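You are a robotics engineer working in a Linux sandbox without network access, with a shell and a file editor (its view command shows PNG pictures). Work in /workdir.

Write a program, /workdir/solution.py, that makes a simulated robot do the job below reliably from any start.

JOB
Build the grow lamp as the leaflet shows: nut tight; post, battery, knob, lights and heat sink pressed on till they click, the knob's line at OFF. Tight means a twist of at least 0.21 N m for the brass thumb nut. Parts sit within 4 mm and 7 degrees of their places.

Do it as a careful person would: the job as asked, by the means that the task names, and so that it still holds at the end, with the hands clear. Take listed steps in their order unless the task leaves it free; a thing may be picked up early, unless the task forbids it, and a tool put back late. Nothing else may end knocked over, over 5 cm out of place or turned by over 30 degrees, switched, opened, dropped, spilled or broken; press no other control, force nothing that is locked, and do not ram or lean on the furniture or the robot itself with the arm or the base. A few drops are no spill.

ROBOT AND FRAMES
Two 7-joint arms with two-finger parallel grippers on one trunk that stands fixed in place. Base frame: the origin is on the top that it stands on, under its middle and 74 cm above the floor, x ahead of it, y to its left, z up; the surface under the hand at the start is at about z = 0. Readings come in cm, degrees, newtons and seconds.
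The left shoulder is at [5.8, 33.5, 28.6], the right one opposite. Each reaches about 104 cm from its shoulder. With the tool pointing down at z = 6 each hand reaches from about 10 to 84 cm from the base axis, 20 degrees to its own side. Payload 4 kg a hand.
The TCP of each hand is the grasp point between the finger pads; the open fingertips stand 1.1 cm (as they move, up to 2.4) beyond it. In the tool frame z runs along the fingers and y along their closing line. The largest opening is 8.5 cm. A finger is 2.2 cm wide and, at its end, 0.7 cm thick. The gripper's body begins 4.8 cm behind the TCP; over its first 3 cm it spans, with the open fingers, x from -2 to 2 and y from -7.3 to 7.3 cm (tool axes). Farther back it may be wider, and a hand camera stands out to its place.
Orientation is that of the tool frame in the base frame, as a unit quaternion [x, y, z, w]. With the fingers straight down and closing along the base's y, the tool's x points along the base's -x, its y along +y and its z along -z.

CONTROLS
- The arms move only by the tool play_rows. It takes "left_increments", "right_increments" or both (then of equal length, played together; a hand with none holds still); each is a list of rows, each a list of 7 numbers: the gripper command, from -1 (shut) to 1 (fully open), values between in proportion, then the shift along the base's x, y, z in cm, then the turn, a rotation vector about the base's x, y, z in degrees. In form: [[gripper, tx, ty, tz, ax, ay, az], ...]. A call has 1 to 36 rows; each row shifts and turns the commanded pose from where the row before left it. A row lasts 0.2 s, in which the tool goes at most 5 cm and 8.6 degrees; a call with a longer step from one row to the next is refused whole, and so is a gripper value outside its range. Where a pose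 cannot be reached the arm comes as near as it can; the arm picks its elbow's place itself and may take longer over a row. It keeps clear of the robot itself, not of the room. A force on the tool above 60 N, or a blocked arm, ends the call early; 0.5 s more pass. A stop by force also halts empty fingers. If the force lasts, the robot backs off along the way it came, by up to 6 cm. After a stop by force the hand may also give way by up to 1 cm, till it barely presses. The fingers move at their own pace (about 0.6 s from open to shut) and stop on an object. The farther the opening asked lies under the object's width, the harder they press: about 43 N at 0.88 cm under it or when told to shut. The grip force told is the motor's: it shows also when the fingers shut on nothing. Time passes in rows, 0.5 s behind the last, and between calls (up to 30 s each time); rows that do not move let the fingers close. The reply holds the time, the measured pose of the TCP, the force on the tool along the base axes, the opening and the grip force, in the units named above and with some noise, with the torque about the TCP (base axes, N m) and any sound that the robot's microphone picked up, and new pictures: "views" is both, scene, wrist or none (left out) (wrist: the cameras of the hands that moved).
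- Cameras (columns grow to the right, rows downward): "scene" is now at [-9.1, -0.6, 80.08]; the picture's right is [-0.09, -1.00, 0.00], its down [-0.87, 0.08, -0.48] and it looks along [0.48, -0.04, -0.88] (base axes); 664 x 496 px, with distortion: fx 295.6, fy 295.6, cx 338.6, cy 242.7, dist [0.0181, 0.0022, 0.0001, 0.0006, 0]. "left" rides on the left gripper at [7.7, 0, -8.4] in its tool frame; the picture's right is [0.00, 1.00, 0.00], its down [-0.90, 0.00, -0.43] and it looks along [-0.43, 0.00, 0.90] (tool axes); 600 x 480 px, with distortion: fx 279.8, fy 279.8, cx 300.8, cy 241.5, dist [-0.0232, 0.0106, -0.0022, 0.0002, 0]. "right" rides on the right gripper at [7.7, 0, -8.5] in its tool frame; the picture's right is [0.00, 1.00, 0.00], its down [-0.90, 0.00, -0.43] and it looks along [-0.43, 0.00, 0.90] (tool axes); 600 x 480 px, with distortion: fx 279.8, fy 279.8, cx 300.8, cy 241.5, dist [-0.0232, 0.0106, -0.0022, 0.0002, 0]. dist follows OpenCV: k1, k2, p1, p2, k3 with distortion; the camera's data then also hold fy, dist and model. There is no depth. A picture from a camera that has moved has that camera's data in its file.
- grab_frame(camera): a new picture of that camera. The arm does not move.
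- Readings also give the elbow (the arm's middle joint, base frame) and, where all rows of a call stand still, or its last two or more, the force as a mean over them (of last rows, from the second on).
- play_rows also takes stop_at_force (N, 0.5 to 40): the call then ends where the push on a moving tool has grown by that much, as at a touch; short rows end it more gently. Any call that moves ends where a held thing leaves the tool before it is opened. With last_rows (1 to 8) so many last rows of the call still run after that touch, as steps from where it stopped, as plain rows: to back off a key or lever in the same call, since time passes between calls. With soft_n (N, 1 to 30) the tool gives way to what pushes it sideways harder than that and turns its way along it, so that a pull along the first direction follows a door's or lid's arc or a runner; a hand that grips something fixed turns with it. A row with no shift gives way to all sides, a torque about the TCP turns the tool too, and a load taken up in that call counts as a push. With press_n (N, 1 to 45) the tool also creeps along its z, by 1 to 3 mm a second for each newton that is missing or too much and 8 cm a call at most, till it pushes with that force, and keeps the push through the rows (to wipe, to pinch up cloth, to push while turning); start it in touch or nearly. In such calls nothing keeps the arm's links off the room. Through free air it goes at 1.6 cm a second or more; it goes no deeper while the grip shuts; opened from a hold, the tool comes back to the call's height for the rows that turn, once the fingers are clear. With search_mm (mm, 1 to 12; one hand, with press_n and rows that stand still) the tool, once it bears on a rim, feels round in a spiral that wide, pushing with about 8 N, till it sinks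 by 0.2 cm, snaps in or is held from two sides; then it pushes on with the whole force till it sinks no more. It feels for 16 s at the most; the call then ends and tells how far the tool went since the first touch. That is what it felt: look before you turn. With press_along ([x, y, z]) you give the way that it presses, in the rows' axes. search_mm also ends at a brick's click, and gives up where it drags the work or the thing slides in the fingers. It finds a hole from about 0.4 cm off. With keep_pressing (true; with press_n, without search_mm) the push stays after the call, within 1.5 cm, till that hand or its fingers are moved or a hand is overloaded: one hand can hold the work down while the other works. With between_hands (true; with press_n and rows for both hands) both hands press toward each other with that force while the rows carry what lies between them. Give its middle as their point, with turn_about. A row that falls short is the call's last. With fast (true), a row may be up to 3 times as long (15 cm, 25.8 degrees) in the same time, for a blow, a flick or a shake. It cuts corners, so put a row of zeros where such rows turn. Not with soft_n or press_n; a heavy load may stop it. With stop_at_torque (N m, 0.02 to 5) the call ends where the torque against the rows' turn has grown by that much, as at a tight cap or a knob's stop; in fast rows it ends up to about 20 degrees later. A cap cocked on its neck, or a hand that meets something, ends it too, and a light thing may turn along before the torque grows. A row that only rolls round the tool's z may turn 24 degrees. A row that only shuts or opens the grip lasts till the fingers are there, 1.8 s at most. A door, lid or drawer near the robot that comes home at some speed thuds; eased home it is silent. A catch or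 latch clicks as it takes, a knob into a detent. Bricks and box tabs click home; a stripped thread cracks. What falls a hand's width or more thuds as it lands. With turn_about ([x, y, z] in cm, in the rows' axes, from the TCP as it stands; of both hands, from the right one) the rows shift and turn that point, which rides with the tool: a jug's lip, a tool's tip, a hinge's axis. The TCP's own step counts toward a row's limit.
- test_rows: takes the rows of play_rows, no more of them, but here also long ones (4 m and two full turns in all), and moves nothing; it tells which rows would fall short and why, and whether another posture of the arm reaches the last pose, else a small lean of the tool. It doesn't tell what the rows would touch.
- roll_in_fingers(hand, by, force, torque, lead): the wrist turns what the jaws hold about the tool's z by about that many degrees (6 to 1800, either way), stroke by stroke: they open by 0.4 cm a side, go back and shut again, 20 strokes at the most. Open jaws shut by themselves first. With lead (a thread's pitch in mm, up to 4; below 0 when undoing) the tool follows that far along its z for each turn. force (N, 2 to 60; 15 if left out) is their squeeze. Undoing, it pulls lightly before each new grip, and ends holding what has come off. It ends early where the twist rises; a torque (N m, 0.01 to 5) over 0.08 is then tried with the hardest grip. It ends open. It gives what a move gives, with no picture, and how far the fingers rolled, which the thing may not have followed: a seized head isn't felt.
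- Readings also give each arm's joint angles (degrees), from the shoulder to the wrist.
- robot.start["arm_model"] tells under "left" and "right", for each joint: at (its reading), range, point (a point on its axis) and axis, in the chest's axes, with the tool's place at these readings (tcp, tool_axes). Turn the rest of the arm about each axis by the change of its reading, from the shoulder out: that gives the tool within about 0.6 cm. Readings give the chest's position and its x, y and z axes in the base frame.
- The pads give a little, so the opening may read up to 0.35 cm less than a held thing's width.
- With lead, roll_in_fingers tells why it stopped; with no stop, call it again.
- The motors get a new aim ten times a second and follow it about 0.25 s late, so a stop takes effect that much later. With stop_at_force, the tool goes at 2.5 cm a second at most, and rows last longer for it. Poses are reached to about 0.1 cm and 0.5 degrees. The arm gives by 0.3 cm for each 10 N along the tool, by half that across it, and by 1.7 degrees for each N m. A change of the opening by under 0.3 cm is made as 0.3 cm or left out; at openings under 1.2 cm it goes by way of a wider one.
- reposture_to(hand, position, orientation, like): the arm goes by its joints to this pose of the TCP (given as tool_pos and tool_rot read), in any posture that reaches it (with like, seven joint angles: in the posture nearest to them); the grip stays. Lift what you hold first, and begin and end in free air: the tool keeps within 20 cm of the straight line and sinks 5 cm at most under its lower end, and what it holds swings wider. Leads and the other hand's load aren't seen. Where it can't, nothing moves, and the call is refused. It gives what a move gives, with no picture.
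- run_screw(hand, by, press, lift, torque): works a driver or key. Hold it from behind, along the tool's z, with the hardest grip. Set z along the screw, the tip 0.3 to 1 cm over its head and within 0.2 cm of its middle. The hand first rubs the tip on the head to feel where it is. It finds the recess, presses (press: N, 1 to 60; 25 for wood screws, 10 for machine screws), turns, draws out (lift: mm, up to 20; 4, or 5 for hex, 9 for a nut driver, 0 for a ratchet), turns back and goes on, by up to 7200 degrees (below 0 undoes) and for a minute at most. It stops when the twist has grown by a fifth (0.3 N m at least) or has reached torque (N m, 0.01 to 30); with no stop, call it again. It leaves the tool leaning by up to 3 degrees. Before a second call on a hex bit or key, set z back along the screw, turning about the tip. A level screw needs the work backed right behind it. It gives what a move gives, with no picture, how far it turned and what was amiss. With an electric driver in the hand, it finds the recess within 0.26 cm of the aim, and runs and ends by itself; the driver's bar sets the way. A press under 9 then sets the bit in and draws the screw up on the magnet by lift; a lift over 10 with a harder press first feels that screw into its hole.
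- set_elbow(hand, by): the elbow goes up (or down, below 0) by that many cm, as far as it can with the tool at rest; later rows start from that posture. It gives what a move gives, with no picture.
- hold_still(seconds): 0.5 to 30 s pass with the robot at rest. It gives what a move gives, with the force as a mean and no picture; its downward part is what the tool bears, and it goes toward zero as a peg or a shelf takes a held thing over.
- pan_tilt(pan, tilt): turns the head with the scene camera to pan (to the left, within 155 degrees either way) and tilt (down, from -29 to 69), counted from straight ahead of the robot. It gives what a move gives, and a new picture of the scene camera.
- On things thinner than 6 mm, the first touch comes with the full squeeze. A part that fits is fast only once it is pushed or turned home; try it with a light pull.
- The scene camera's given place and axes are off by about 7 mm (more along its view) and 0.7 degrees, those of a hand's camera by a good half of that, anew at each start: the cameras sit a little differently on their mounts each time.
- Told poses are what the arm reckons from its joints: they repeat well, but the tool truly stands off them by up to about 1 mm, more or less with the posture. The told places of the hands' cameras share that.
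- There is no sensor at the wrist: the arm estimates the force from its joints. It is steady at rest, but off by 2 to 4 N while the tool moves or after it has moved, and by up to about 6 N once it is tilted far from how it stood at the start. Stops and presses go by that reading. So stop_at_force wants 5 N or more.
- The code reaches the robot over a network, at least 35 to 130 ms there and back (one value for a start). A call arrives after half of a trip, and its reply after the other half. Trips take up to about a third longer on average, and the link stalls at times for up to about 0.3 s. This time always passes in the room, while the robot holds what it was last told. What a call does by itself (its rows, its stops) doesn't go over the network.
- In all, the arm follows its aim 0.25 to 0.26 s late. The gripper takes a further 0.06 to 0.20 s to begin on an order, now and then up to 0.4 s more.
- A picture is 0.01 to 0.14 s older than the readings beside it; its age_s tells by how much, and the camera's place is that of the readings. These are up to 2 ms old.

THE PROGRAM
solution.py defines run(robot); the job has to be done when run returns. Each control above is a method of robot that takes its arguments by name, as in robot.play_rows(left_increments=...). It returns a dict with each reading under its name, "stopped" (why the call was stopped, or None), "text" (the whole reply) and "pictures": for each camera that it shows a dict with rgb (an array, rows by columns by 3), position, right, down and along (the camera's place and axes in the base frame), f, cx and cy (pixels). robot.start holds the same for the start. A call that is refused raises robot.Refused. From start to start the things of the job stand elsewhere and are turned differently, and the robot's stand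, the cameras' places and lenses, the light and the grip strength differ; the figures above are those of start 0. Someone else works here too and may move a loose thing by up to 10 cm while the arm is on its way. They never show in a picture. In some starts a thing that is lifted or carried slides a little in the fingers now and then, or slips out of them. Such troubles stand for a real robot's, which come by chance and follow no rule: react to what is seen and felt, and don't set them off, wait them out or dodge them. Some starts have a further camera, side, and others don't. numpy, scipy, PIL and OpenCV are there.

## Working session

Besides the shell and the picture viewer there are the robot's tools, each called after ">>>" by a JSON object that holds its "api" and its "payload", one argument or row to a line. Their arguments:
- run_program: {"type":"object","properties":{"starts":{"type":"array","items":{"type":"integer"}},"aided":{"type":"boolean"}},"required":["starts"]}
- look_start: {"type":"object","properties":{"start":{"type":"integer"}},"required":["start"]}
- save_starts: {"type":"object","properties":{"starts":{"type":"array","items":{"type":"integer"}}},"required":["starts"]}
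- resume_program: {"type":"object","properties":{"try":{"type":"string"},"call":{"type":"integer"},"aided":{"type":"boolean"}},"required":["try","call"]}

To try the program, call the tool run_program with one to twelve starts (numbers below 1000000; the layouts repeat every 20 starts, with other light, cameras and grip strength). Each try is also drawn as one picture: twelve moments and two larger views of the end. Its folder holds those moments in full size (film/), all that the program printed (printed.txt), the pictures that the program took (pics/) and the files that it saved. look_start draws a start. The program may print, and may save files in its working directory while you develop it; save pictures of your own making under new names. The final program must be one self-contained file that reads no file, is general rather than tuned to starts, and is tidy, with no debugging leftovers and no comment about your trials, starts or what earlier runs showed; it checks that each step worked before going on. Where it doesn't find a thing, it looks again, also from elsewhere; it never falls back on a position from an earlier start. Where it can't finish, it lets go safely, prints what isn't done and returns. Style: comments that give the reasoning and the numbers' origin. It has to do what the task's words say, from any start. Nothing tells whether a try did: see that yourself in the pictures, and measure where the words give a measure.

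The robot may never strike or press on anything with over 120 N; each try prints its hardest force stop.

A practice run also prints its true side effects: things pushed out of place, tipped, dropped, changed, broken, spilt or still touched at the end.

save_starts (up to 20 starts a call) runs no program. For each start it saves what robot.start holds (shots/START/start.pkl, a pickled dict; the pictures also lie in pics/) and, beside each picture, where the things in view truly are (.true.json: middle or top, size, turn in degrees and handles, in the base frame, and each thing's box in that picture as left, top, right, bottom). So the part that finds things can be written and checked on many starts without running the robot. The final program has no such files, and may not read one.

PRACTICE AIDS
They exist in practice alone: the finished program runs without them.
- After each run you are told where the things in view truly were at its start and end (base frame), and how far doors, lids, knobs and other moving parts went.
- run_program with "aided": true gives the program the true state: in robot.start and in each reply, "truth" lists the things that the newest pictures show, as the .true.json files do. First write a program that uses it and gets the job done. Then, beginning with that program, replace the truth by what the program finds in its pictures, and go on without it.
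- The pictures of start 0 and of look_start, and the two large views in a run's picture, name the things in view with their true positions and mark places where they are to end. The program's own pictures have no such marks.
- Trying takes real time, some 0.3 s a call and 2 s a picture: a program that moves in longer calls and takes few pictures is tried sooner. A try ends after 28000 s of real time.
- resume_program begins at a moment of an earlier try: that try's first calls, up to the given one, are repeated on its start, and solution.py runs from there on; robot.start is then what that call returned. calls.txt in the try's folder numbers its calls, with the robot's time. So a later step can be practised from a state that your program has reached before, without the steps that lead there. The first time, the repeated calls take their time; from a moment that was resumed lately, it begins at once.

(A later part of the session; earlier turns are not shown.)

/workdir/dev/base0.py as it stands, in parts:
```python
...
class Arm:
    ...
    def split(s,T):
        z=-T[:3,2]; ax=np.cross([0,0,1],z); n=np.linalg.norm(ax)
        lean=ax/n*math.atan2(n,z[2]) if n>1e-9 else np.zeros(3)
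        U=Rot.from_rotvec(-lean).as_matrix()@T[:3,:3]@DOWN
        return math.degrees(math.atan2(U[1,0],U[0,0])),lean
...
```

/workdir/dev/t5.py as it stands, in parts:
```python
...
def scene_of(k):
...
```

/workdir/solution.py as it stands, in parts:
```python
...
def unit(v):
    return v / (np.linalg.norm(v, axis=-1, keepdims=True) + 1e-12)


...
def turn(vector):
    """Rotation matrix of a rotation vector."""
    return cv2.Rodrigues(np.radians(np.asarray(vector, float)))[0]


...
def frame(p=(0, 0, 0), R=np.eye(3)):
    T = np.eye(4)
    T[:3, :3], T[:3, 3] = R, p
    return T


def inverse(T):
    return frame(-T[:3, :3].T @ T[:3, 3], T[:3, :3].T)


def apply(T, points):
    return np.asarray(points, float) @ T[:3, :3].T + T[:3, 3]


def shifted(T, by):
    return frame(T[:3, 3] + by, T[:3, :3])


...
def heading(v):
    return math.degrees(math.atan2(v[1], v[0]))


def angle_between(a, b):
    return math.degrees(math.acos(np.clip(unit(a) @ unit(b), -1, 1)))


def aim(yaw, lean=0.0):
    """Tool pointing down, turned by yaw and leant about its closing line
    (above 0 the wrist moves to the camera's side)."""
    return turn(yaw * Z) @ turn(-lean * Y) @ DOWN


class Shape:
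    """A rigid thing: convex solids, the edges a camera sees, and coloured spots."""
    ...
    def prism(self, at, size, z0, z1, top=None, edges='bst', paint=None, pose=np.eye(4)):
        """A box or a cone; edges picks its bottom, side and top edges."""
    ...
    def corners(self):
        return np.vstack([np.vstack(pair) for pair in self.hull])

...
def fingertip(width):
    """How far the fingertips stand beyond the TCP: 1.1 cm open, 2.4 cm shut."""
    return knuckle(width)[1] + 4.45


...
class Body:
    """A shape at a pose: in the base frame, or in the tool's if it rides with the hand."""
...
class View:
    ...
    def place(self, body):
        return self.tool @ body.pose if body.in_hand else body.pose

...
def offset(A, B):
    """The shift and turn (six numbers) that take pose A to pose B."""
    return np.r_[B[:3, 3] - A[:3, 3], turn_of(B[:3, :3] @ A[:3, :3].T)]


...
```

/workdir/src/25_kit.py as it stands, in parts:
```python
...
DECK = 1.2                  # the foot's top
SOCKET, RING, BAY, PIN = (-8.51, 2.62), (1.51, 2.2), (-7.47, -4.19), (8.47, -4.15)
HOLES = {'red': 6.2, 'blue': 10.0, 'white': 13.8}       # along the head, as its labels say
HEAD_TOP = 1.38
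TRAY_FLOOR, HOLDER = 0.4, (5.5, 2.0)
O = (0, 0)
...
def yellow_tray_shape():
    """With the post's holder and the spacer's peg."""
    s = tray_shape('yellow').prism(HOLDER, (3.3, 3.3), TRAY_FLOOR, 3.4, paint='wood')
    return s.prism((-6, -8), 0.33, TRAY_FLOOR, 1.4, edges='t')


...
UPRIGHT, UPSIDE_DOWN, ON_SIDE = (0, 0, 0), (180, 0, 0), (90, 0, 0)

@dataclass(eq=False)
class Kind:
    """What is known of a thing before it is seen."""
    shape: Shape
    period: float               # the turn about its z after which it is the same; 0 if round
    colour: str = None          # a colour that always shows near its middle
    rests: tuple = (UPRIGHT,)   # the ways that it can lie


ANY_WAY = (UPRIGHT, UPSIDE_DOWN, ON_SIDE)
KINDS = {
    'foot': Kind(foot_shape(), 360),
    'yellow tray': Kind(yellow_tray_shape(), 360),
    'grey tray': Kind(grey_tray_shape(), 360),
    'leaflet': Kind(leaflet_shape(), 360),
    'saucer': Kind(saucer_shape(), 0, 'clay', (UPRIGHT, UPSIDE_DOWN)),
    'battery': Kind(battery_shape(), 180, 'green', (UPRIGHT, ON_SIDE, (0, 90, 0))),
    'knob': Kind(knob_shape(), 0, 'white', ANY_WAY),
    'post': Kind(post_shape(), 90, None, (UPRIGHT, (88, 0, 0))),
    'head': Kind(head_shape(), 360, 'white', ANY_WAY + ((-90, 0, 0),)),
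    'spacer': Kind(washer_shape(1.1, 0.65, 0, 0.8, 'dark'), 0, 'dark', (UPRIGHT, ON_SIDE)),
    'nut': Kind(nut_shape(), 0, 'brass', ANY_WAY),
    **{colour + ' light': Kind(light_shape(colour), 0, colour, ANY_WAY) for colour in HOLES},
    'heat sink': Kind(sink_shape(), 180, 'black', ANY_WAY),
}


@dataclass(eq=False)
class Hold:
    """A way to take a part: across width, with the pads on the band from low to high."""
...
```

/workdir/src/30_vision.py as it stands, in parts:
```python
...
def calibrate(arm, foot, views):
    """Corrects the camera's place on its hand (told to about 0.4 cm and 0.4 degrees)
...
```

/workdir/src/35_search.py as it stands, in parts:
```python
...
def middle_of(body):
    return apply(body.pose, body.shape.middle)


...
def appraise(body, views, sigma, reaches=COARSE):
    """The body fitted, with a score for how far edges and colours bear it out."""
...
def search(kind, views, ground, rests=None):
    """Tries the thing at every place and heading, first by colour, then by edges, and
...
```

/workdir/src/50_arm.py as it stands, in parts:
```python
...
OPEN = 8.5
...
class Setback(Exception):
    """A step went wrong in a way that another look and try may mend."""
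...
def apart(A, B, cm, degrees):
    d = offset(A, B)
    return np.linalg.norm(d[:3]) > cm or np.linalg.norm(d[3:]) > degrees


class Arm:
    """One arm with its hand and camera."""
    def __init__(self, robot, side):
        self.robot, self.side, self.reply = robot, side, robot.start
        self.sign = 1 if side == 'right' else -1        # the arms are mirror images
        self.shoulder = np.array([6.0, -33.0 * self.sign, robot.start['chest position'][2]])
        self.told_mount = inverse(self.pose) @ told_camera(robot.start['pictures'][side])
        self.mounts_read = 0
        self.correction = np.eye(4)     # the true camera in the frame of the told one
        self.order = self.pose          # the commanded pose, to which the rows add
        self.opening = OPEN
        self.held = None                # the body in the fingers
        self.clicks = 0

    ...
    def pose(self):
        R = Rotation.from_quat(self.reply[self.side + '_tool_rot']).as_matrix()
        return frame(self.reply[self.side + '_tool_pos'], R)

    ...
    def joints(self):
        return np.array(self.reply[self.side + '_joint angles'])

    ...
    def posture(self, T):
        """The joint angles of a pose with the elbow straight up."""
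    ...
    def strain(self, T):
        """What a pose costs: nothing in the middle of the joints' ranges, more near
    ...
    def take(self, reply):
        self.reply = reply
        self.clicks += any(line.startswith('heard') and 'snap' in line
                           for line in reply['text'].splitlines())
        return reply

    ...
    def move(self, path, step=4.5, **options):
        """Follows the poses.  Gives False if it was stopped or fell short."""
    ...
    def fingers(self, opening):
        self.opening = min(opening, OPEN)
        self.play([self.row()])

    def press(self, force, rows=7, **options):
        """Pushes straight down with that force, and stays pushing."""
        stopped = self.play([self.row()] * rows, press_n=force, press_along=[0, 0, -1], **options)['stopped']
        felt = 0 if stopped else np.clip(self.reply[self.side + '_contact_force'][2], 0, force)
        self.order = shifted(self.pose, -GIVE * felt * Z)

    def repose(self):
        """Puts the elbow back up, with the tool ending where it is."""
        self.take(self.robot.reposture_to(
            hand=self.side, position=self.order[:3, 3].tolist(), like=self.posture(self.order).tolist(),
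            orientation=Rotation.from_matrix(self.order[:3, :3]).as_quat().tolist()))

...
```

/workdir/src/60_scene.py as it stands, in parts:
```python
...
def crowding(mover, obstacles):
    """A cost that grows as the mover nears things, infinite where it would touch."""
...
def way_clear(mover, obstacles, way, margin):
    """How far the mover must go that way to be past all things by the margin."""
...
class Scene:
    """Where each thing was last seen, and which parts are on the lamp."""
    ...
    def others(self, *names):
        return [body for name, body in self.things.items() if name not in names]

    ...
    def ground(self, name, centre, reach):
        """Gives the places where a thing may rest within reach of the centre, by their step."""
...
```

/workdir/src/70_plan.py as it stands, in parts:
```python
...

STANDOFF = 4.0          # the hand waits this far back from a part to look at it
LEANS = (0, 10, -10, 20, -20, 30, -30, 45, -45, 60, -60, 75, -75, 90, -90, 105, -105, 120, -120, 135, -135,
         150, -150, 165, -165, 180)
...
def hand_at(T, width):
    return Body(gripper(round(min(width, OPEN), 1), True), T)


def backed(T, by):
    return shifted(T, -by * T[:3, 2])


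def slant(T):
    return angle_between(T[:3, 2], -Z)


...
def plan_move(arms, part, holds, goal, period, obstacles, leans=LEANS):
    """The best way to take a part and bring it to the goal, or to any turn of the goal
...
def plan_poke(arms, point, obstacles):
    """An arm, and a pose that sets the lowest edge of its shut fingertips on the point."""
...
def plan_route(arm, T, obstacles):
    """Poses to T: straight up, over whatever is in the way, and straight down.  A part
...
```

```bash
cd /workdir; df -h . | tail -1; du -sh runs; python3 - <<'E'
k=open('src/25_kit.py').read()
k=k[:k.index('@dataclass(eq=False)\nclass Step')]+'''@dataclass(eq=False)
class Step:
    """One step of the leaflet."""
    part: str
    on: str             # what carries it
    seat: tuple         # where its origin ends, in that thing's frame
    entry: float        # how far above that it first meets anything
    proud: float        # how far above that it comes to rest under a light push
    holds: tuple
    period: int = 0     # it may be seated at any multiple of this turn; 0 at any turn
    clicks: bool = True


ACROSS, ALONG = (0, 180), (90, 270)
STEPS = (
    Step('saucer', 'foot', (*RING, DECK), 0.3, 0, (Hold(7.8, 0.7, 2.0),), clicks=False),
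    Step('battery', 'foot', (*BAY, DECK), 0.8, 0.15,
         (Hold(2.8, 1.1, 2.8, ACROSS), Hold(5.0, 1.1, 2.8, ALONG, cost=0.5)), 180),
    Step('knob', 'foot', (*PIN, DECK), 1.0, 0.25, (Hold(2.8, 0.35, 1.6),), 360),
    Step('post', 'foot', (*SOCKET, DECK), 3.4, 0.15,
         (Hold(1.2, 12.6, 14.35, ACROSS + ALONG), Hold(1.8, 8.5, 11.0, ACROSS + ALONG, cost=2)), 90),
    Step('head', 'post', (0, 0, 12.5), 4.1, 0,
         (Hold(2.7, 0.35, 2.0, ACROSS), Hold(4.8, 0.2, 1.38, ACROSS, 7.4, 1.5)), 360, clicks=False),
    Step('spacer', 'head', (0, 0, 2.0), 2.1, 0, (Hold(2.2, 0.15, 0.8),), clicks=False),
    Step('nut', 'head', (0, 0, 2.8), 1.3, 0.8, (Hold(3.0, 0.4, 1.4),), clicks=False),
    *(Step(colour + ' light', 'head', (x, 0, 0.33), 1.05, 0.4, (Hold(2.6, 1.2, 2.2),)) for colour, x in HOLES.items()),
    Step('heat sink', 'head', (10, 0, HEAD_TOP), 1.15, 0.15, (Hold(4.7, 0.5, 2.4, ACROSS),), 180),
)
'''
open('src/25_kit.py','w').write(k)
p=open('src/70_plan.py').read()
p+='''

def plan_view(arm, target, twist):
    """A pose above everything on the table from which the camera has the target in
    the clear half of its picture, with the last joint near twist; and its cost."""
    options = []
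    for lean in (0, 10, 20, 30, -10, -20):
        R = aim(heading(target - arm.shoulder) + arm.sign * (twist - 180), lean)
        ray, eye = R @ arm.mount[:3, :3] @ (0, -0.2, 1), R @ arm.mount[:3, 3]
        T = frame(target + ray * (OVERHEAD + eye[2] - target[2]) / ray[2] - eye, R)
        options.append((arm.strain(T) + abs(lean) / 40, T))
    return min(options, key=lambda option: option[0])
'''
p=p.replace("STANDOFF = 4.0 ","OVERHEAD = 24.0         # shut fingertips clear the finished lamp (18 high) by over 3 cm\nSTANDOFF = 4.0 ")
open('src/70_plan.py','w').write(p)
E
cat > src/80_job.py <<'E'


# ---------------------------------------------------------------- the job

SURE = 0.42         # true fits score 0.5 to 0.9, chance fits mostly under 0.35
MIDDLE = np.array([32.0, -4.0, 0.0])        # of the table's part between the arms
TRAY_OF = {name: 'grey tray' if name in ('head', 'heat sink') or 'light' in name else 'yellow tray' for name in KINDS}


class Builder:
    """Works with one arm at a time while the other waits at the table's side."""

    def __init__(self, robot):
        self.robot, self.scene = robot, Scene()
        self.arms = [Arm(robot, 'right'), Arm(robot, 'left')]
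        self.parked = set()

    # ---- moving

    def obstacles(self, arm=None, *but):
        hands = [hand_at(other.order, OPEN) for other in self.arms if arm and other is not arm]
        return self.scene.others(*but) + hands + [TABLE, TRUNK]

    def park(self, arm):
        if arm not in self.parked:
            self.route(arm, frame([38, -57 * arm.sign, OVERHEAD + 3], aim(-150 * arm.sign)))
            self.parked.add(arm)

    def travel(self, arm, T):
        for other in self.arms:
            if other is not arm:
                self.park(other)
        self.parked.discard(arm)
        self.route(arm, T)

    def route(self, arm, T):
        for attempt in range(3):
            if attempt or abs(arm.joints[2]) > 50 and arm.order[2, 3] > OVERHEAD - 1:
                # The elbow has wandered, and a joint may be at its end: mend that high up.
                arm.move([shifted(arm.order, max(OVERHEAD + 3 - arm.order[2, 3], 0) * Z)])
                self.feel(arm)
                arm.repose()
            if arm.move(plan_route(arm, T, self.obstacles(arm)), 3.0 if arm.held else 4.5):
                return self.feel(arm)
            self.feel(arm)
        raise Setback('the arm did not get there')

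    def feel(self, arm):
        """Checks that what the hand holds is still between its fingers."""
        if arm.held and arm.width < arm.held_width - 0.5:
            raise Setback('it slipped out of the fingers')

    # ---- seeing

    def look(self, arm):
        view = arm.look()
        self.note_blockers([view], arm.held)
        return view

    def note_blockers(self, views, held=None):
        for view in views:
            view.blockers = self.scene.others() + ([held] if held else [])

    def look_at(self, arm, target, twists):
        views = []
        for twist in twists:
            cost, T = plan_view(arm, target, twist)
            if cost < np.inf:
                self.travel(arm, T)
                views.append(self.look(arm))
        return views

    def sweep(self, arm, turned=0):
        """Views of the middle of the table from all round, then of the arm's own side."""
        views = self.look_at(arm, MIDDLE, np.array([-125, -45, 45, 125]) + turned)
        for x, y, twist in ((31, 24, 50), (28, 33, 0), (31, 45, -40)):
            views += self.look_at(arm, np.array([x, -y * arm.sign, 0.0]), [twist + turned])
        return views

    def find(self, name, views, centre, reach, rests=None):
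        """Searches the views for a thing, and notes it if it is there."""
        self.note_blockers(views)
        found = search(KINDS[name], views, self.scene.ground(name, centre, reach), rests)
        if found and found[0].score > SURE:
            self.scene.put(name, found[0])
            return True
        return False

    def survey(self):
        """Calibrates both cameras on the foot, and finds everything on the table."""
        views = []
        for turned in (0, 20, -20):
            views += [view for arm in self.arms for view in self.sweep(arm, turned)]
            found = search(KINDS['foot'], views[:4] + views[-7:-3], self.scene.ground('foot', MIDDLE, 26))
            if found and all(calibrate(arm, found[0], [v for v in views if v.arm is arm]) > 0.5 for arm in self.arms):
                self.scene.put('foot', appraise(found[0], views, [0.5, 0.5, 0.02, 0.02, 0.02, 2]))
                break
        else:
            raise Setback('the foot is nowhere to be seen')
        self.find('yellow tray', views, (32, 27), 20)
        self.find('grey tray', views, (32, -33), 20)
        if not self.find('leaflet', views, (52, -4), 20):
            # Unseen, it is taken to stand as near as the trays leave room for.
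            self.scene.put('leaflet', Body(KINDS['leaflet'].shape, frame((46, -4, 0), turn(-90 * Z))))
        # Large parts first, so that no piece of one is taken for a small part.
        for step in sorted(STEPS, key=lambda step: -KINDS[step.part].shape.radius):
            tray = self.scene.things.get(TRAY_OF[step.part])
            if tray and step.part in STANDS and self.find(
                    step.part, views, apply(tray.pose, (*STANDS[step.part], 0)), 1.5, [UPRIGHT]):
                continue
            if not (tray and self.find(step.part, views, middle_of(tray), 24)):
                self.find(step.part, views, MIDDLE, 65)

    def locate(self, name):
        """Finds a thing that isn't where it was: near by first, then all over the table."""
        last = self.scene.things.get(name)
        if last:
            centre = middle_of(last) * [1, 1, 0]
            arm = min(self.arms, key=lambda arm: plan_view(arm, centre, 0)[0] + 0.5 * (arm in self.parked))
            twists = (-90, 0, 90) if arm.twist(arm.order) < 0 else (90, 0, -90)
            if self.find(name, self.look_at(arm, centre, twists), centre, 22):
                return
        for turned in (10, -20):
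            if self.find(name, [view for arm in self.arms for view in self.sweep(arm, turned)], MIDDLE, 65):
                return
        raise Setback(f'the {name} is nowhere to be seen')

    def follow(self, name, views, sigma):
        """Fits a thing anew from where it was.  Gives whether it is there still."""
        body = appraise(self.scene.things[name], views, sigma)
        if body.score > SURE:
            self.scene.put(name, body)
        return body.score > SURE

    def follow_held(self, arm, view):
        """Measures how the part lies in the fingers; it may have slid."""
        self.feel(arm)
        sigma = [0.2, 0.06, 0.2, 1, 5, 3]
        best = appraise(arm.held, [view], sigma)
        if best.score < max(SURE, 0.8 * arm.held.score):
            pivot = frame(Z * (fingertip(arm.width) - 0.5))
            for x, z, tilt in itertools.product((0, -0.5, 0.5), (0, 0.5, 1.0), (0, -15, 15)):
                T = shifted(pivot @ frame(R=turn(tilt * Y)) @ inverse(pivot) @ arm.held.pose, (x, 0, z))
                best = max(best, appraise(Body(arm.held.shape, T, True), [view], sigma), key=lambda body: body.score)
        if best.score < 0.3:
            raise Setback('it cannot be made out in the fingers')
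        arm.held = best
        self.note_blockers([view], best)

    # ---- handling

    def choose(self, step):
        """A plan to seat the part, or to stand it somewhere from where that is easy;
        and whether it is the first of these."""
        part, seat = self.scene.things[step.part], self.scene.seat(step)
        obstacles = self.obstacles(None, step.part)
        leans = (0,) if step.part == 'nut' else LEANS        # the wrist must spin the nut about its axis
        plan = None
        if part.pose[2, 2] > 0.7 or step.part != 'knob':        # a lying knob doesn't show its line
            plan = plan_move(self.arms, part, step.holds, shifted(seat, step.proud * Z), step.period, obstacles, leans)
        if plan and plan.cost < 6:
            return plan, True
        for spot in self.free_spots(step.part)[:3]:
            for rest in (UPRIGHT,) if part.pose[2, 2] > -0.5 else (ON_SIDE,):
                R = turn(rest)
                goal = frame(spot - R @ part.shape.middle - ((part.shape.corners - part.shape.middle) @ R[2]).min() * Z, R)
                detour = plan_move(self.arms, part, step.holds, goal, 0, obstacles)
                if detour and not (plan and plan.cost < detour.cost + 1):
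                    return detour, False
        if plan:
            return plan, True
        raise Setback('no grip reaches it')

    def free_spots(self, name):
        """Places with room all round that both arms reach with the tool upright, nearest first."""
        part = self.scene.things[name]
        radius = np.ptp(part.shape.corners[:, :2], axis=0).max() / 2 + 3
        room = Shape().prism(O, radius, 0.15, 30, edges='')
        spots = [p for p in self.scene.ground(name, MIDDLE, 42)(3.0)
                 if min(arm.strain(frame(p + 3 * Z, aim(180))) for arm in self.arms) < 0.5 and 16 < p[0] < 46
                 and crowding(Body(room, frame(p)), self.obstacles(None, name)) < np.inf and p[2] < DECK]
        return sorted(spots, key=lambda p: np.linalg.norm(p - middle_of(part)))

    def pick(self, name, plan):
        """Takes the part.  Gives False if it wasn't where it had been planned for."""
        arm, things = plan.arm, self.scene.things
        planned = things[name].pose
        arm.opening = min(plan.opening, OPEN)
        self.travel(arm, backed(planned @ plan.grasp, STANDOFF))
        views = [self.look(arm)]
        sigma = [0.4, 0.4, 0.1, 1, 1, 5]
        if not self.follow(name, views, sigma):
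            self.locate(name)
            return False
        if np.linalg.norm(middle_of(things[name]) - apply(planned, things[name].shape.middle)) > 0.6:
            return False
        grasp = plan.grasp if KINDS[name].period else inverse(things[name].pose) @ self.slid(planned, things[name]) @ plan.grasp
        T = things[name].pose @ grasp
        if not arm.move([backed(T, STANDOFF), T], 1.0, stop_at_force=10):
            arm.move([backed(arm.order, 0.2)])
        views.append(self.look(arm))
        there = self.follow(name, views[1:], [0.3, 0.3, 0.1, 0.5, 0.5, 2]) and self.follow(name, views, [0.1, 0.1, 0.1, 1, 1, 2])
        aim_error = apply(inverse(views[1].tool) @ things[name].pose, plan.hold.middle) - apply(inverse(plan.grasp), plan.hold.middle)
        if not there or np.abs(aim_error).max() > 0.45:
            arm.move([backed(arm.order, STANDOFF)], 2.0)
            raise Setback('it is not between the fingers')
        held = inverse(views[1].tool) @ things[name].pose
        if np.abs(aim_error[:2]).max() > 0.08:
            aim_error[2] = 0
            arm.move([shifted(arm.order, arm.order[:3, :3] @ aim_error)])
            held = shifted(held, -aim_error)
        arm.fingers(0)
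        if not -0.4 < arm.width - plan.hold.width < 0.25:
            self.let_go(arm, plan.opening)
            raise Setback('the fingers missed it')
        arm.held = Body(things.pop(name).shape, shifted(held, -apply(held, plan.hold.middle)[1] * Y), True)
        arm.held_width = arm.width
        arm.move([shifted(arm.order, 1.0 * Z)], 1.0)
        return True

    @staticmethod
    def slid(planned, body):
        """The planned pose of a round part, moved to where the part is now seen."""
        axis = np.cross(planned[:3, 2], body.pose[:3, 2])
        return frame(body.pose[:3, 3], turn(np.degrees(axis)) @ planned[:3, :3])

    def let_go(self, arm, opening):
        arm.fingers(opening)
        arm.held = None
        # The first row takes back what a press has left of its push.
        arm.move([arm.pose, backed(arm.pose, 1.0), backed(arm.pose, STANDOFF)], 2.5)

    def tool_for(self, arm, step, spin):
        """The tool's pose that brings the held part into its seat."""
        goal = self.scene.seat(step)
        if not step.period:         # a round part: the hand keeps its heading
            held = spin @ arm.held.pose
            axis = np.cross(held[:3, 2], goal[:3, 2])
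            goal = frame(goal[:3, 3], turn(unit(axis) * angle_between(held[:3, 2], goal[:3, 2])) @ held[:3, :3])
        else:
            turns = [goal @ frame(R=turn(a * Z)) for a in range(0, 360, step.period)]
            goal = min(turns, key=lambda T: np.linalg.norm(offset(spin @ arm.held.pose, T)[3:]))
        return goal @ inverse(arm.held.pose)

    def line_up(self, arm, step, T):
        """Brings the held part over its seat, by pictures that show both.  The first is
        taken from the side, as the part may hide the seat from above."""
        sigma = {'foot': [0.3, 0.3, 0.1, 0.2, 0.2, 1.5], 'post': [0.2, 0.2, 0.1, 0.2, 0.2, 1],
                 'head': [0.2, 0.2, 0.12, 0.7, 0.7, 1]}[step.on]
        hover = (step.entry + 0.9) * Z
        T = self.tool_for(arm, step, T)
        asides = [shifted(T, hover + Z + side * T[:3, 1]) for side in (3.5, -3.5, 0)]
        self.travel(arm, min(asides, key=lambda P: arm.strain(P) + way_clear(hand_at(P, arm.width), self.obstacles(arm), Z, 1)
                             + 3 * (P is asides[2])))
        views = []
        for n in range(4):
            views.append(self.look(arm))
            self.follow_held(arm, views[-1])
            if not self.follow(step.on, views, sigma):
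                raise Setback(f'the {step.on} is not where it was')
            T = self.tool_for(arm, step, T)
            if n and not apart(views[-1].tool @ arm.held.pose, shifted(T, hover) @ arm.held.pose, 0.15, 1.5):
                break
            arm.move([shifted(T, hover + 0.5 * Z), shifted(T, hover)] if n == 0 else [shifted(T, hover)], 1.5)
        return T

    def sink(self, arm, force):
        """Presses down till the tool sinks no more."""
        for _ in range(4):
            z = arm.pose[2, 3]
            arm.press(force)
            if z - arm.pose[2, 3] < 0.25 or arm.reply['stopped']:
                break
        self.feel(arm)

    def insert(self, arm, step, T):
        """Lowers the part into its seat with a light push."""
        for attempt in range(3):
            T = self.line_up(arm, step, T)
            arm.move([shifted(T, (step.entry + 0.15) * Z)], 1.0)
            self.sink(arm, 8)
            limit = step.proud + min(0.35, max(0.22, (step.entry - step.proud) / 2))
            if arm.pose[2, 3] - T[2, 3] > limit:
                arm.press(12, search_mm=3)
                self.sink(arm, 10)
            if arm.pose[2, 3] - T[2, 3] < limit:
                return
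            arm.move([arm.pose, shifted(arm.pose, (step.entry + 1) * Z)], 1.5)
        raise Setback('it does not go in')

    def press_home(self, arm, forces, since):
        for force in forces:
            if arm.clicks == since:
                arm.press(force)
        return arm.clicks > since

    def poke(self, name, first):
        """Presses a part home with the shut fingertips, which can't slide on it as a grip does."""
        body = self.scene.things[name]
        top = apply(body.pose, (0, 0, body.shape.corners[:, 2].max()))
        arm, T = plan_poke(sorted(self.arms, key=lambda arm: arm is not first), top + 0.2 * Z, self.obstacles(None, name))
        if arm is None:
            raise Setback('no finger reaches it')
        arm.opening, since = 0, arm.clicks
        self.travel(arm, shifted(T, 2.5 * Z))
        arm.move([shifted(T, 0.2 * Z)], 1.0, stop_at_force=10)
        self.sink(arm, 10)
        if not self.press_home(arm, (22, 32, 40, 45), since):
            # The force is read up to 4 N high, and a tight fit takes 45: add some 8 N.
            arm.move([shifted(arm.order, -0.25 * Z)])
        arm.move([arm.pose, shifted(arm.pose, STANDOFF * Z)], 3.0)
        return arm.clicks > since

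    def tighten(self, arm):
        """Spins the nut down its 1.25 mm thread.  Asks for 0.35 N m, well over the
        0.21 that count as tight, and well under the 0.6 at which the pads slip."""
        for torque in (0.35,) * 5 + (0.27,) * 2:
            reply = arm.take(self.robot.roll_in_fingers(hand=arm.side, by=1080, force=15, torque=torque, lead=1.25))
            if 'twist' in (reply['stopped'] or ''):
                break
        arm.order, arm.opening = arm.pose, arm.width
        return 'twist' in (reply['stopped'] or '')

    def mount(self, step):
        """One try at a step.  Gives True when the part is on the lamp."""
        name = step.part
        if name not in self.scene.things:
            self.locate(name)
        plan, direct = self.choose(step)
        if not self.pick(name, plan):
            return False
        arm = plan.arm
        if not direct:
            self.set_down(arm, name, plan.goal)
            return False
        since = arm.clicks
        self.insert(arm, step, plan.goal @ plan.grasp)
        done = not step.clicks
        if step.clicks:
            # Above some 30 N a part slides in the fingers; on the post they bear on its collar.
            forces = (18, 28, 38, 45) if plan.hold.width < 1.5 else (18, 28)
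            done = self.press_home(arm, forces if slant(arm.pose) < 25 else (), since)
        self.scene.put(name, Body(arm.held.shape, self.tool_for(arm, step, arm.pose) @ arm.held.pose))
        if name == 'nut':
            arm.held = None
            done = self.tighten(arm)
        self.let_go(arm, plan.hold.width + 1.3)
        if not done and step.clicks:
            done = self.poke(name, arm)
            arm = next(arm for arm in self.arms if arm not in self.parked)
        self.inspect(arm, step)
        if not done:
            raise Setback('it is not fast')
        self.scene.built.append(name)
        return True

    def inspect(self, arm, step):
        """Checks in a picture that the part sits in its seat."""
        view = self.look(arm)
        before = self.scene.things[step.part].pose
        self.follow(step.on, [view], [0.15, 0.15, 0.1, 2, 2, 1.5] if step.on == 'head' else [0.15, 0.15, 0.1, 0.2, 0.2, 1])
        if not self.follow(step.part, [view], [0.2, 0.2, 0.15, 2, 2, 3]):
            raise Setback('it is not to be seen in its seat')

    def set_down(self, arm, name, goal):
        """Stands the held part at the goal."""
        T = goal @ inverse(arm.held.pose)
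        self.travel(arm, shifted(T, 2 * Z))
        self.follow_held(arm, self.look(arm))
        T = goal @ inverse(arm.held.pose)
        arm.move([shifted(T, 1.5 * Z), shifted(T, 0.4 * Z)], 1.0, stop_at_force=8)
        arm.move([shifted(T, -0.3 * Z)], 0.2, stop_at_force=6)
        self.scene.put(name, Body(arm.held.shape, goal))
        self.let_go(arm, arm.width + 1.6)

    def recover(self, name):
        """After a setback: nothing in the hands, and a guess at where the part is."""
        for arm in self.arms:
            if arm.held:
                self.scene.put(name, Body(arm.held.shape, arm.pose @ arm.held.pose))
                spots = self.free_spots(name) if arm.width > arm.held_width - 0.5 else []
                if spots:
                    held = self.scene.things.pop(name).pose
                    self.set_down(arm, name, frame(spots[0], turn(heading(held[:3, 0]) * Z)))
                else:
                    arm.held = None
                    arm.opening = OPEN
                    arm.move([arm.pose, shifted(arm.pose, 3 * Z)])
                    self.locate(name)

    def build(self):
        self.survey()
        for step in STEPS:
            for _ in range(10):
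                try:
                    if self.mount(step):
                        break
                except Setback as setback:
                    print(f'{step.part}: {setback}')
                    self.recover(step.part)
            else:
                raise Setback(f'the {step.part} would not go on')


def run(robot):
    builder = Builder(robot)
    try:
        builder.build()
    except (Setback, robot.Refused) as trouble:
        print(f'Stopped: {trouble}.')
    for arm in builder.arms:
        arm.opening = OPEN
        builder.park(arm)
    missing = [step.part for step in STEPS if step.part not in builder.scene.built]
    print('Not done: ' + ', '.join(missing) if missing else 'The lamp is built.')
E
sed -i "s/^TRAY_FLOOR, HOLDER = 0.4, (5.5, 2.0)/TRAY_FLOOR = 0.4\nSTANDS = {'post': (5.5, 2.0), 'spacer': (-6.0, -8.0)}       # holder and peg on the yellow tray/; s/prism(HOLDER,/prism(STANDS['post'],/; s/prism((-6, -8), 0.33/prism(STANDS['spacer'], 0.33/" src/25_kit.py
sed -i 's/        self.held = None                # the body in the fingers/        self.held, self.held_width = None, 0.0      # the body in the fingers/' src/50_arm.py
cat > dev/hook.py <<'E'


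# ==== development hook (not part of the final program)
import pickle as _pk, time as _tm, traceback as _tb
np.set_printoptions(precision=2, suppress=True, linewidth=220)
_F = [None]; _LOG = []; _NAME = {id(k.shape): n for n, k in KINDS.items()}; _ST = {'t': 0, 'truth': {}, 'n': 0, 'stamp': {}}
_TN = {'foot':'lamp foot','saucer':'clay saucer','head':'white lamp head','spacer':'black spacer','battery':'green battery','knob':'timer knob','post':'square lamp post','nut':'brass thumb nut','red light':'red plug-in light','blue light':'blue plug-in light','white light':'white plug-in light','heat sink':'black heat sink','leaflet':'grow lamp leaflet','yellow tray':'yellow lamp tray','grey tray':'grey lamp tray'}
def _w(*a):
    if _F[0]: print(f"[{_ST['n']} {_ST['t']:.0f}]", *a, file=_F[0], flush=True)
def _tr(n):
    t = _ST['truth'].get(_TN[n])
    return f"T{t['centre']} y{t['yaw']:.0f} t{t['tilt']}" + ('' if _ST['stamp'][_TN[n]] == _ST['n'] else '(old)') if t else ''
def _bd(b, T=None):
    T = b.pose if T is None else T
    return f"{apply(T, b.shape.middle)} y{heading(T[:3,0]):.1f} t{angle_between(T[:3,2], Z):.1f} s{b.score:.2f}"
class _Proxy:
    def __init__(s, r): s.r = r; s.start = r.start; s.Refused = r.Refused; _LOG.append(('start', {}, s.pack(r.start)))
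    def pack(s, rep):
        rep = dict(rep); rep['pictures'] = {k: {**p, 'rgb': cv2.imencode('.png', p['rgb'], [cv2.IMWRITE_PNG_COMPRESSION, 1])[1]} for k, p in (rep.get('pictures') or {}).items()}
        return rep
    def __getattr__(s, m):
        def f(**k):
            rep = getattr(s.r, m)(**k); _ST['n'] += 1; _ST['t'] = rep.get('time_s', 0)
            if not getattr(s.r, 'replay', 0): _LOG.append((m, k, s.pack(rep)))
            for t in rep.get('truth') or []: _ST['truth'][t['name']] = t; _ST['stamp'][t['name']] = _ST['n']
            x = [l for l in rep['text'].split('\n') if not l.startswith(('stops so far', 'left_', 'right_', 'chest', 'head pan', 'time_s', 'left joints', 'right joints'))]
            side = k.get('hand') or ('left' if 'left_increments' in k else 'right')
            o = {a: b for a, b in k.items() if a in ('press_n', 'search_mm', 'torque')}
            if x or o or m != 'play_rows': _w('   ', m[:4], side[0], o, ' | '.join(x)[:170], rep[side + '_tool_pos'], 'F', rep[side + '_contact_force'], 'w', rep[side + '_width'])
            return rep
        return f
def _wrap(owner, name, after):
    get = (lambda: globals()[name]) if owner is None else (lambda: getattr(owner, name)); f = get()
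    def g(*a, **k):
        try: r = f(*a, **k)
        except Setback as e:
            if not hasattr(e, 'told'): e.told = 1; _w('!! SETBACK in', name, e)
            raise
        after(r, *a, **k); return r
    globals().__setitem__(name, g) if owner is None else setattr(owner, name, g)
_wrap(None, 'search', lambda r, kind, views, *a: _w('search', _NAME[id(kind.shape)], len(views), ' | '.join(_bd(b) for b in r[:2]), _tr(_NAME[id(kind.shape)])))
_wrap(None, 'calibrate', lambda r, arm, *a: _w('calib', arm.side, f'{r:.2f}', offset(np.eye(4), arm.correction)))
_last = [None]
_wrap(None, 'appraise', lambda r, *a: _last.__setitem__(0, r))
_wrap(Builder, 'follow', lambda r, s, name, views, sig: _w('  follow', name, len(views), 'ok' if r else 'FAIL', _bd(_last[0]), _tr(name)))
_wrap(Builder, 'follow_held', lambda r, s, arm, v: _w('  held', _bd(arm.held, v.place(arm.held)), 'tool', apply(arm.held.pose, arm.held.shape.middle), _tr(_NAME[id(arm.held.shape)])))
_wrap(Builder, 'choose', lambda r, s, st: _w('== PLAN', st.part, r[0].arm.side, 'direct' if r[1] else 'DETOUR', f'cost {r[0].cost:.1f} slant {slant(s.scene.things[st.part].pose@r[0].grasp):.0f} open {r[0].opening:.1f}'))
_wrap(Builder, 'line_up', lambda r, s, arm, st, T: _w('  lined', r[:3, 3]))
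_wrap(Builder, 'mount', lambda r, s, st: _w('DONE' if r else 'again', st.part, _tr(st.part), f'cpu {_tm.process_time():.0f}'))
_wrap(Arm, 'move', lambda r, arm, path, *a, **k: r or _w('  MOVE ENDED', path[-1][:3, 3], arm.pose[:3, 3], arm.joints))
for _n in ('pick', 'insert', 'poke', 'route', 'locate', 'inspect', 'set_down', 'survey'): _wrap(Builder, _n, lambda *a, **k: None)
_run = run
def run(robot):
    _F[0] = open('log.txt', 'w')
    try: _run(_Proxy(robot))
    except Exception: _w(_tb.format_exc()); print('CRASH', _tb.format_exc()[-500:])
    finally:
        if not getattr(robot, 'replay', 0): _pk.dump(_LOG, open('log.pkl', 'wb'))
E
cat > mk.sh <<'E'
#!/bin/sh
cd /workdir; if [ "$1" = final ]; then cat src/*.py > solution.py; else cat src/*.py dev/hook.py $1 > solution.py; fi; python3 -m py_compile solution.py
E
chmod +x mk.sh; ./mk.sh
cat > dev/t6.py <<'E'
from t5 import *
arms,sc=scene_of(0)
for a in arms[:1]:
    for tgt,tw in [(MIDDLE,t) for t in (-125,-45,45,125)]+[(np.array([x,-y*a.sign,0.]),t) for x,y,t in ((31, 24, 50), (28, 33, 0), (31, 45, -40))]:
        c,T=plan_view(a,tgt,tw); print(round(c,2),T[:3,3],round(slant(T)),a.posture(T).round())
E
python3 dev/t6.py
```

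```text
/dev/vda        252G  2.3G   79G   3% /
771M	runs
0.07 [32.07 -4.51 24.  ] 0 [  48.   15.    0.  103.   -0.   63. -124.]
0.0 [32.51 -4.01 24.  ] 0 [ 48.  15.   0. 101.  -0.  63. -44.]
0.0 [32.01 -3.49 24.  ] 0 [ 49.  16.   0. 101.  -0.  63.  45.]
0.07 [31.5 -3.9 24. ] 0 [ 49.  15.   0. 102.  -0.  63. 124.]
0.25 [ 32.72 -19.44  24.  ] 10 [ 33.   9.   0. 111.   6.  68.  34.]
0.35 [ 32.87 -33.04  24.  ] 10 [ -0.   7.   0. 113.   0.  70.   0.]
0.25 [ 32.97 -49.46  24.  ] 10 [-36.  12.   0. 107.  -5.  70. -27.]
```

>>> {"api": "run_program", "payload": {
  "starts": [0],
  "aided": true
}}

```text
start 0: the program ran to its end; ended at 707 s after 285 calls; force stops 0; side effects: none; picture: runs/013_start0/film.png
truly, at the start (base frame, cm): lamp foot middle [28.2, -2.4, 2.3], turned -117.0 degrees; clay saucer middle [37.0, 31.5, 1.4], turned -90.0 degrees; white lamp head middle [37.5, -30.9, 1.4], turned -90.0 degrees; black spacer middle [22.0, 33.0, 0.8], turned -90.0 degrees; green battery middle [22.0, 20.0, 1.8], turned -90.0 degrees; timer knob middle [28.2, 32.5, 1.3], turned -90.0 degrees; square lamp post middle [32.0, 21.5, 8.7], turned -90.0 degrees; brass thumb nut middle [22.0, 27.0, 1.1], turned -90.0 degrees; red plug-in light middle [21.5, -24.5, 1.5], turned -90.0 degrees; blue plug-in light middle [21.5, -31.0, 1.5], turned -90.0 degrees; white plug-in light middle [18.6, -36.9, 1.5], turned -101.0 degrees; black heat sink middle [27.5, -28.8, 1.6], turned -82.0 degrees; grow lamp leaflet middle [55.5, -2.0, 13.3], turned -90.0 degrees; yellow lamp tray middle [30.0, 27.0, 1.7], turned -90.0 degrees; grey lamp tray middle [30.0, -31.0, 0.7], turned -90.0 degrees
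truly, at the end (base frame, cm): lamp foot middle [28.3, -2.5, 2.3], turned -117.0 degrees; clay saucer middle [29.4, -4.7, 2.2], turned -88.0 degrees; white lamp head middle [31.0, -2.6, 14.7], turned -118.0 degrees; green battery middle [28.0, 6.1, 2.6], turned -117.0 degrees; timer knob middle [20.7, -8.1, 2.1], turned -117.0 degrees; square lamp post middle [34.4, 3.9, 9.5], turned 153.0 degrees; brass thumb nut middle [34.4, 3.9, 17.2], turned -113.0 degrees; red plug-in light middle [31.6, -1.5, 15.2], turned 153.0 degrees; blue plug-in light middle [29.8, -4.9, 15.2], turned 154.0 degrees; white plug-in light middle [18.6, -36.9, 1.5], turned -101.0 degrees; black heat sink middle [27.5, -28.8, 1.6], turned -82.0 degrees; tube plug middle [49.3, -62.0, 0.7], turned 90.0 degrees; tube plug middle [49.3, -63.9, 0.7], turned 90.0 degrees; tube plug middle [49.3, -65.8, 0.7], turned 90.0 degrees; blue towel middle [21.9, 52.0, 2.0], its own corners [[20.0, 52.3, 0.1], [13.4, 47.8, 1.2], [30.0, 46.6, 1.5], [36.3, 48.4, 0.1]], 21% lying open; tube plug middle [49.3, -67.7, 0.7], turned 90.0 degrees
white light: the arm did not get there
white light: the arm did not get there
white light: the arm did not get there
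white light: the arm did not get there
white light: the arm did not get there
white light: the arm did not get there
white light: the arm did not get there
white light: the arm did not get there
white light: the arm did not get there
white light: the arm did not get there
Stopped: the white light would not go on.
Not done: white light, heat sink
```

```bash
cd /workdir; grep -n "" runs/013_start0/log.txt | sed -n '1,75p' | cut -d: -f2- | cut -c1-190; echo ...; grep -A8 -m1 "PLAN white" runs/013_start0/log.txt | cut -c1-220
```

```text
[27 70]     repo l {}  [31.51, -4.06, 27.01] F [-2.2, 0.1, -0.9] w 8.51
[33 84] search foot 8 [28.22 -2.36  2.07] y-116.9 t0.9 s0.52 T[28.2, -2.4, 2.3] y-117 t0
[33 84] calib right 0.73 [ 0.42  0.04  0.76  0.15 -0.39 -0.07]
[33 84] calib left 0.64 [-0.14 -0.3  -0.01 -0.48 -0.41 -0.08]
[33 84] search yellow tray 14 [29.99 26.98  1.62] y-89.5 t0.3 s0.68 | [30.22 27.04  1.64] y90.0 t0.1 s0.51 T[30.0, 27.0, 1.7] y-90 t0(old)
[33 84] search grey tray 14 [ 30.05 -31.09   0.75] y-90.2 t0.5 s0.75 | [ 29.05 -30.81   0.53] y88.6 t1.3 s0.31 T[30.0, -31.0, 0.7] y-90 t0(old)
[33 84] search leaflet 14 [53.23 -1.57 13.07] y-91.5 t2.4 s0.73 | [53.22 -8.43 13.02] y-91.8 t0.2 s0.47 T[55.5, -2.0, 13.3] y-90 t0(old)
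[33 84] search head 14 [ 37.52 -31.04   1.39] y-90.3 t0.4 s0.67 | [ 37.52 -31.03   1.03] y-90.3 t178.6 s0.47 T[37.5, -30.9, 1.4] y-90 t0
[33 84] search post 14 [32.09 21.46  8.76] y0.2 t0.1 s0.65 T[32.0, 21.5, 8.7] y-90 t0
[33 84] search heat sink 14 [ 27.49 -28.89   1.57] y97.3 t0.1 s0.74 | [ 27.39 -28.48   1.38] y97.4 t179.7 s0.52 T[27.5, -28.8, 1.6] y-82 t0
[33 84] search saucer 14 [37.11 31.49  1.3 ] y0.6 t0.3 s0.77 | [37.01 31.03  1.36] y0.8 t0.0 s0.48 T[37.0, 31.5, 1.4] y-90 t0
[33 84] search battery 14 [22.1  19.99  1.7 ] y90.3 t0.4 s0.83 | [22.11 19.99  1.76] y-89.8 t89.7 s0.72 T[22.0, 20.0, 1.8] y-90 t0
[33 84] search red light 14 [ 21.56 -24.55   1.49] y-0.1 t0.0 s0.83 | [ 21.26 -25.28   1.85] y158.0 t89.9 s0.26 T[21.5, -24.5, 1.5] y-90 t0
[33 84] search blue light 14 [ 21.6  -31.07   1.54] y-1.3 t0.1 s0.84 | [ 21.29 -31.51   1.86] y149.1 t90.0 s0.27 T[21.5, -31.0, 1.5] y-90 t0
[33 84] search white light 14 [ 18.59 -36.91   1.43] y-0.6 t0.1 s0.72 | [ 18.01 -37.34   1.82] y124.2 t89.9 s0.33 T[18.6, -36.9, 1.5] y-101 t0
[33 84] search knob 14 [28.31 32.53  1.22] y-89.0 t0.2 s0.68 | [28.31 32.52  1.06] y0.8 t179.9 s0.55 T[28.2, 32.5, 1.3] y-90 t0
[33 84] search nut 14 [22.06 27.02  1.02] y-0.2 t0.1 s0.51 | [22.04 27.04  1.39] y-0.1 t179.9 s0.36 T[22.0, 27.0, 1.1] y-90 t0
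[33 84] search spacer 14 [22.08 33.05  0.85] y-0.3 t0.0 s0.56 T[22.0, 33.0, 0.8] y-90 t0
[33 84] == PLAN saucer left direct cost 0.8 slant 0 open 9.6
[35 118]     repo l {}  [33.02, 49.45, 27.01] F [0.1, -0.1, 0.6] w 8.51
[37 123]   follow saucer 1 ok [37.2  31.52  1.49] y0.4 t0.1 s0.85 T[37.0, 31.5, 1.4] y-90 t0
[39 126]   follow saucer 1 ok [37.24 31.53  1.5 ] y0.1 t0.2 s0.79 T[37.0, 31.5, 1.4] y-90 t0
[39 126]   follow saucer 2 ok [37.22 31.52  1.48] y-0.2 t0.2 s0.81 T[37.0, 31.5, 1.4] y-90 t0
[43 135]   held [32.21 -7.23  4.12] y2.2 t0.8 s0.85 tool [-0.    0.13  1.11] T[31.9, -7.2, 4.0] y-88 t1
[43 135]   follow foot 1 ok [28.3  -2.46  2.23] y-116.9 t1.6 s0.52 T[28.2, -2.4, 2.3] y-117 t0
[45 137]   held [29.62 -4.85  3.33] y2.0 t1.4 s0.87 tool [0.   0.14 1.11] T[29.3, -4.8, 3.2] y-88 t1
[45 137]   follow foot 2 ok [28.37 -2.53  2.37] y-116.9 t1.7 s0.43 T[28.2, -2.4, 2.3] y-117 t0
[47 139]   held [29.62 -4.85  3.53] y2.3 t1.8 s0.86 tool [0.01 0.14 1.1 ] T[29.3, -4.8, 3.4] y-88 t2
[47 139]   follow foot 3 ok [28.35 -2.55  2.27] y-117.1 t1.9 s0.43 T[28.2, -2.4, 2.3] y-117 t0
[47 139]   lined [29.51 -4.77  3.35]
[49 142]     play l {'press_n': 8}  [29.49, -4.71, 3.49] F [-0.9, 2.6, 7.9] w 7.76
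[50 144]     play l {'press_n': 8}  [29.49, -4.71, 3.49] F [-0.8, 2.6, 8.0] w 7.76
[53 147]   follow foot 1 ok [28.43 -2.55  2.19] y-117.0 t1.3 s0.52 T[28.2, -2.4, 2.3] y-117 t0
[53 147]   follow saucer 1 ok [29.61 -4.78  2.36] y2.3 t0.2 s0.97 T[29.3, -4.7, 2.2] y-88 t0
[53 147] DONE saucer T[29.3, -4.7, 2.2] y-88 t0 cpu 47
[53 147] == PLAN battery right direct cost 0.5 slant 0 open 4.6
[57 167]   follow battery 1 ok [22.08 19.88  1.68] y89.6 t0.3 s0.92 T[22.0, 20.0, 1.8] y-90 t0
[59 170]   follow battery 1 ok [22.1  19.9   1.71] y89.7 t0.3 s0.93 T[22.0, 20.0, 1.8] y-90 t0
[59 170]   follow battery 2 ok [22.09 19.89  1.7 ] y89.7 t0.3 s0.92 T[22.0, 20.0, 1.8] y-90 t0
[63 176]   held [25.02  7.48  4.87] y62.7 t2.3 s0.85 tool [-0.11  0.06  2.21] T[25.0, 7.7, 5.0] y-117 t1
[63 176]   follow foot 1 ok [28.29 -2.47  2.32] y-117.4 t0.6 s0.58 T[28.2, -2.4, 2.3] y-117 t0
[65 179]   held [28.05  6.01  4.24] y62.4 t0.7 s0.84 tool [-0.11  0.09  2.22] T[28.0, 6.3, 4.4] y-117 t1
[65 179]   follow foot 2 ok [28.18 -2.55  2.2 ] y-117.9 t1.0 s0.70 T[28.2, -2.4, 2.3] y-117 t0
[65 179]   lined [27.85  6.14  4.66]
[67 182]     play r {'press_n': 8} heard: snap [27.87, 6.07, 4.64] F [0.5, -2.1, 8.1] w 2.8
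[68 184]     play r {'press_n': 8}  [27.86, 6.07, 4.64] F [2.0, -1.8, 4.7] w 2.8
[71 187]   follow foot 1 ok [28.18 -2.66  2.15] y-117.7 t0.9 s0.68 T[28.2, -2.4, 2.3] y-117 t0
[71 187]   follow battery 1 ok [28.01  5.99  2.55] y62.6 t0.1 s0.92 T[27.9, 6.2, 2.6] y-117 t0
[71 187] DONE battery T[27.9, 6.2, 2.6] y-117 t0 cpu 48
[71 187] == PLAN knob right direct cost 1.1 slant 0 open 4.6
[73 193]   follow knob 1 ok [28.23 32.39  1.36] y-89.8 t0.2 s0.76 T[28.2, 32.5, 1.3] y-90 t0
[75 196]   follow knob 1 ok [28.12 32.38  1.26] y-90.3 t0.8 s0.80 T[28.2, 32.5, 1.3] y-90 t0
[75 196]   follow knob 2 ok [28.2  32.39  1.34] y-90.2 t1.5 s0.77 T[28.2, 32.5, 1.3] y-90 t0
[79 206]   held [22.02 -5.15  4.66] y-118.1 t0.9 s0.74 tool [-0.14  0.09  1.95] T[22.1, -5.1, 4.8] y-118 t0
[79 206]   follow foot 1 ok [28.14 -2.49  2.29] y-117.2 t0.8 s0.81 T[28.2, -2.4, 2.3] y-117 t0
[81 209]   held [20.6  -8.14  3.95] y-116.9 t0.9 s0.79 tool [-0.13  0.1   1.96] T[20.7, -8.1, 4.0] y-117 t1
[81 209]   follow foot 2 ok [28.14 -2.52  2.29] y-117.3 t0.6 s0.75 T[28.2, -2.4, 2.3] y-117 t0
[81 209]   lined [20.75 -8.1   4.  ]
[83 212]     play r {'press_n': 8}  [20.72, -8.06, 4.79] F [-5.5, 0.9, 8.1] w 2.8
[84 214]     play r {'press_n': 8}  [20.72, -8.06, 4.79] F [-5.4, 0.9, 8.1] w 2.8
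[85 216]     play r {'press_n': 12, 'search_mm': 3} the right tool went since the first touch: [-0.03, 0.0, -0.73] | stopped in row 7 (right hand): it sank and bears again, or is held from t
[86 218]     play r {'press_n': 10}  [20.67, -8.07, 4.04] F [-3.0, -0.9, 9.1] w 2.8
[87 220]     play r {'press_n': 18}  [20.67, -8.07, 4.03] F [-3.6, -2.2, 17.5] w 2.8
[88 222]     play r {'press_n': 28} heard: snap [20.65, -8.1, 3.93] F [-3.9, -3.1, 27.7] w 2.8
[91 225]   follow foot 1 ok [28.17 -2.56  2.28] y-117.4 t0.6 s0.75 T[28.3, -2.4, 2.3] y-117 t0
[91 225]   follow knob 1 ok [20.66 -8.25  2.29] y-117.4 t0.3 s0.77 T[20.6, -8.1, 2.1] y-117 t0
[91 225] DONE knob T[20.6, -8.1, 2.1] y-117 t0 cpu 50
[91 225] == PLAN post right direct cost 0.0 slant 0 open 3.0
[93 233]   follow post 1 ok [32.11 21.49  8.69] y-0.2 t0.3 s0.73 T[32.0, 21.5, 8.7] y-90 t0
[95 236]   follow post 1 ok [32.13 21.51  8.67] y-0.3 t0.5 s0.79 T[32.0, 21.5, 8.7] y-90 t0
[95 236]   follow post 2 ok [32.14 21.5   8.66] y-0.3 t0.5 s0.76 T[32.0, 21.5, 8.7] y-90 t0
[99 244]   held [37.55  2.19 14.89] y-118.1 t1.1 s0.66 tool [-0.05  0.04  6.83] T[37.5, 2.4, 14.9] y153 t1
[99 244]   follow foot 1 ok [28.38 -2.67  2.25] y-115.7 t0.6 s0.56 T[28.3, -2.4, 2.3] y-117 t0
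[101 246]   held [34.41  3.86 13.79] y-115.9 t1.1 s0.71 tool [-0.06  0.05  6.88] T[34.4, 4.0, 13.9] y155 t1
[101 246]   follow foot 2 ok [28.34 -2.69  2.18] y-115.7 t0.4 s0.59 T[28.3, -2.4, 2.3] y-117 t0
...
[213 624] == PLAN white light left direct cost 1.4 slant 0 open 4.4
[214 629]     play l {} left hand out of reach, approached as far as the arm can: row 18 (row 18: the arm would meet the other arm; short by 1.6 cm and 4.0 degrees) [19.41, -35.66, 8.38] F [-1.6, -0.2, -3.5] w 4.45
[214 629]   MOVE ENDED [ 18.6  -36.91   7.93] [ 19.41 -35.66   8.38] [ 75.9  68.2 -12.3  31.8  11.2  80.5 -62.7]
[215 630]     play l {} left hand out of reach, approached as far as the arm can: row 1 (row 1: the arm would meet the other arm; short by 3.7 cm and 0.0 degrees) [19.48, -35.68, 8.47] F [-1.5, -0.3, -1.6] w 4.45
[215 630]   MOVE ENDED [ 19.41 -35.66  27.  ] [ 19.48 -35.68   8.47] [ 75.7  68.1 -12.3  31.9  11.2  80.4 -62.5]
[216 631]     repo l {}  [19.54, -35.69, 8.54] F [0.4, -1.3, -1.5] w 4.45
[217 632]     play l {} left hand out of reach, approached as far as the arm can: row 3 (row 3: the arm would meet the other arm; short by 1.4 cm and 4.0 degrees) [19.36, -35.85, 8.37] F [-1.1, -0.9, -2.7] w 4.45
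[217 632]   MOVE ENDED [ 18.6  -36.91   7.93] [ 19.36 -35.85   8.37] [ 78.7  67.9  -0.3  31.5  -0.1  80.4 -59.6]
[218 633]     play l {} left hand out of reach, approached as far as the arm can: row 1 (row 1: the arm would meet the other arm; short by 3.7 cm and 0.0 degrees) [19.37, -35.84, 8.38] F [-1.1, -1.1, -2.7] w 4.45
```

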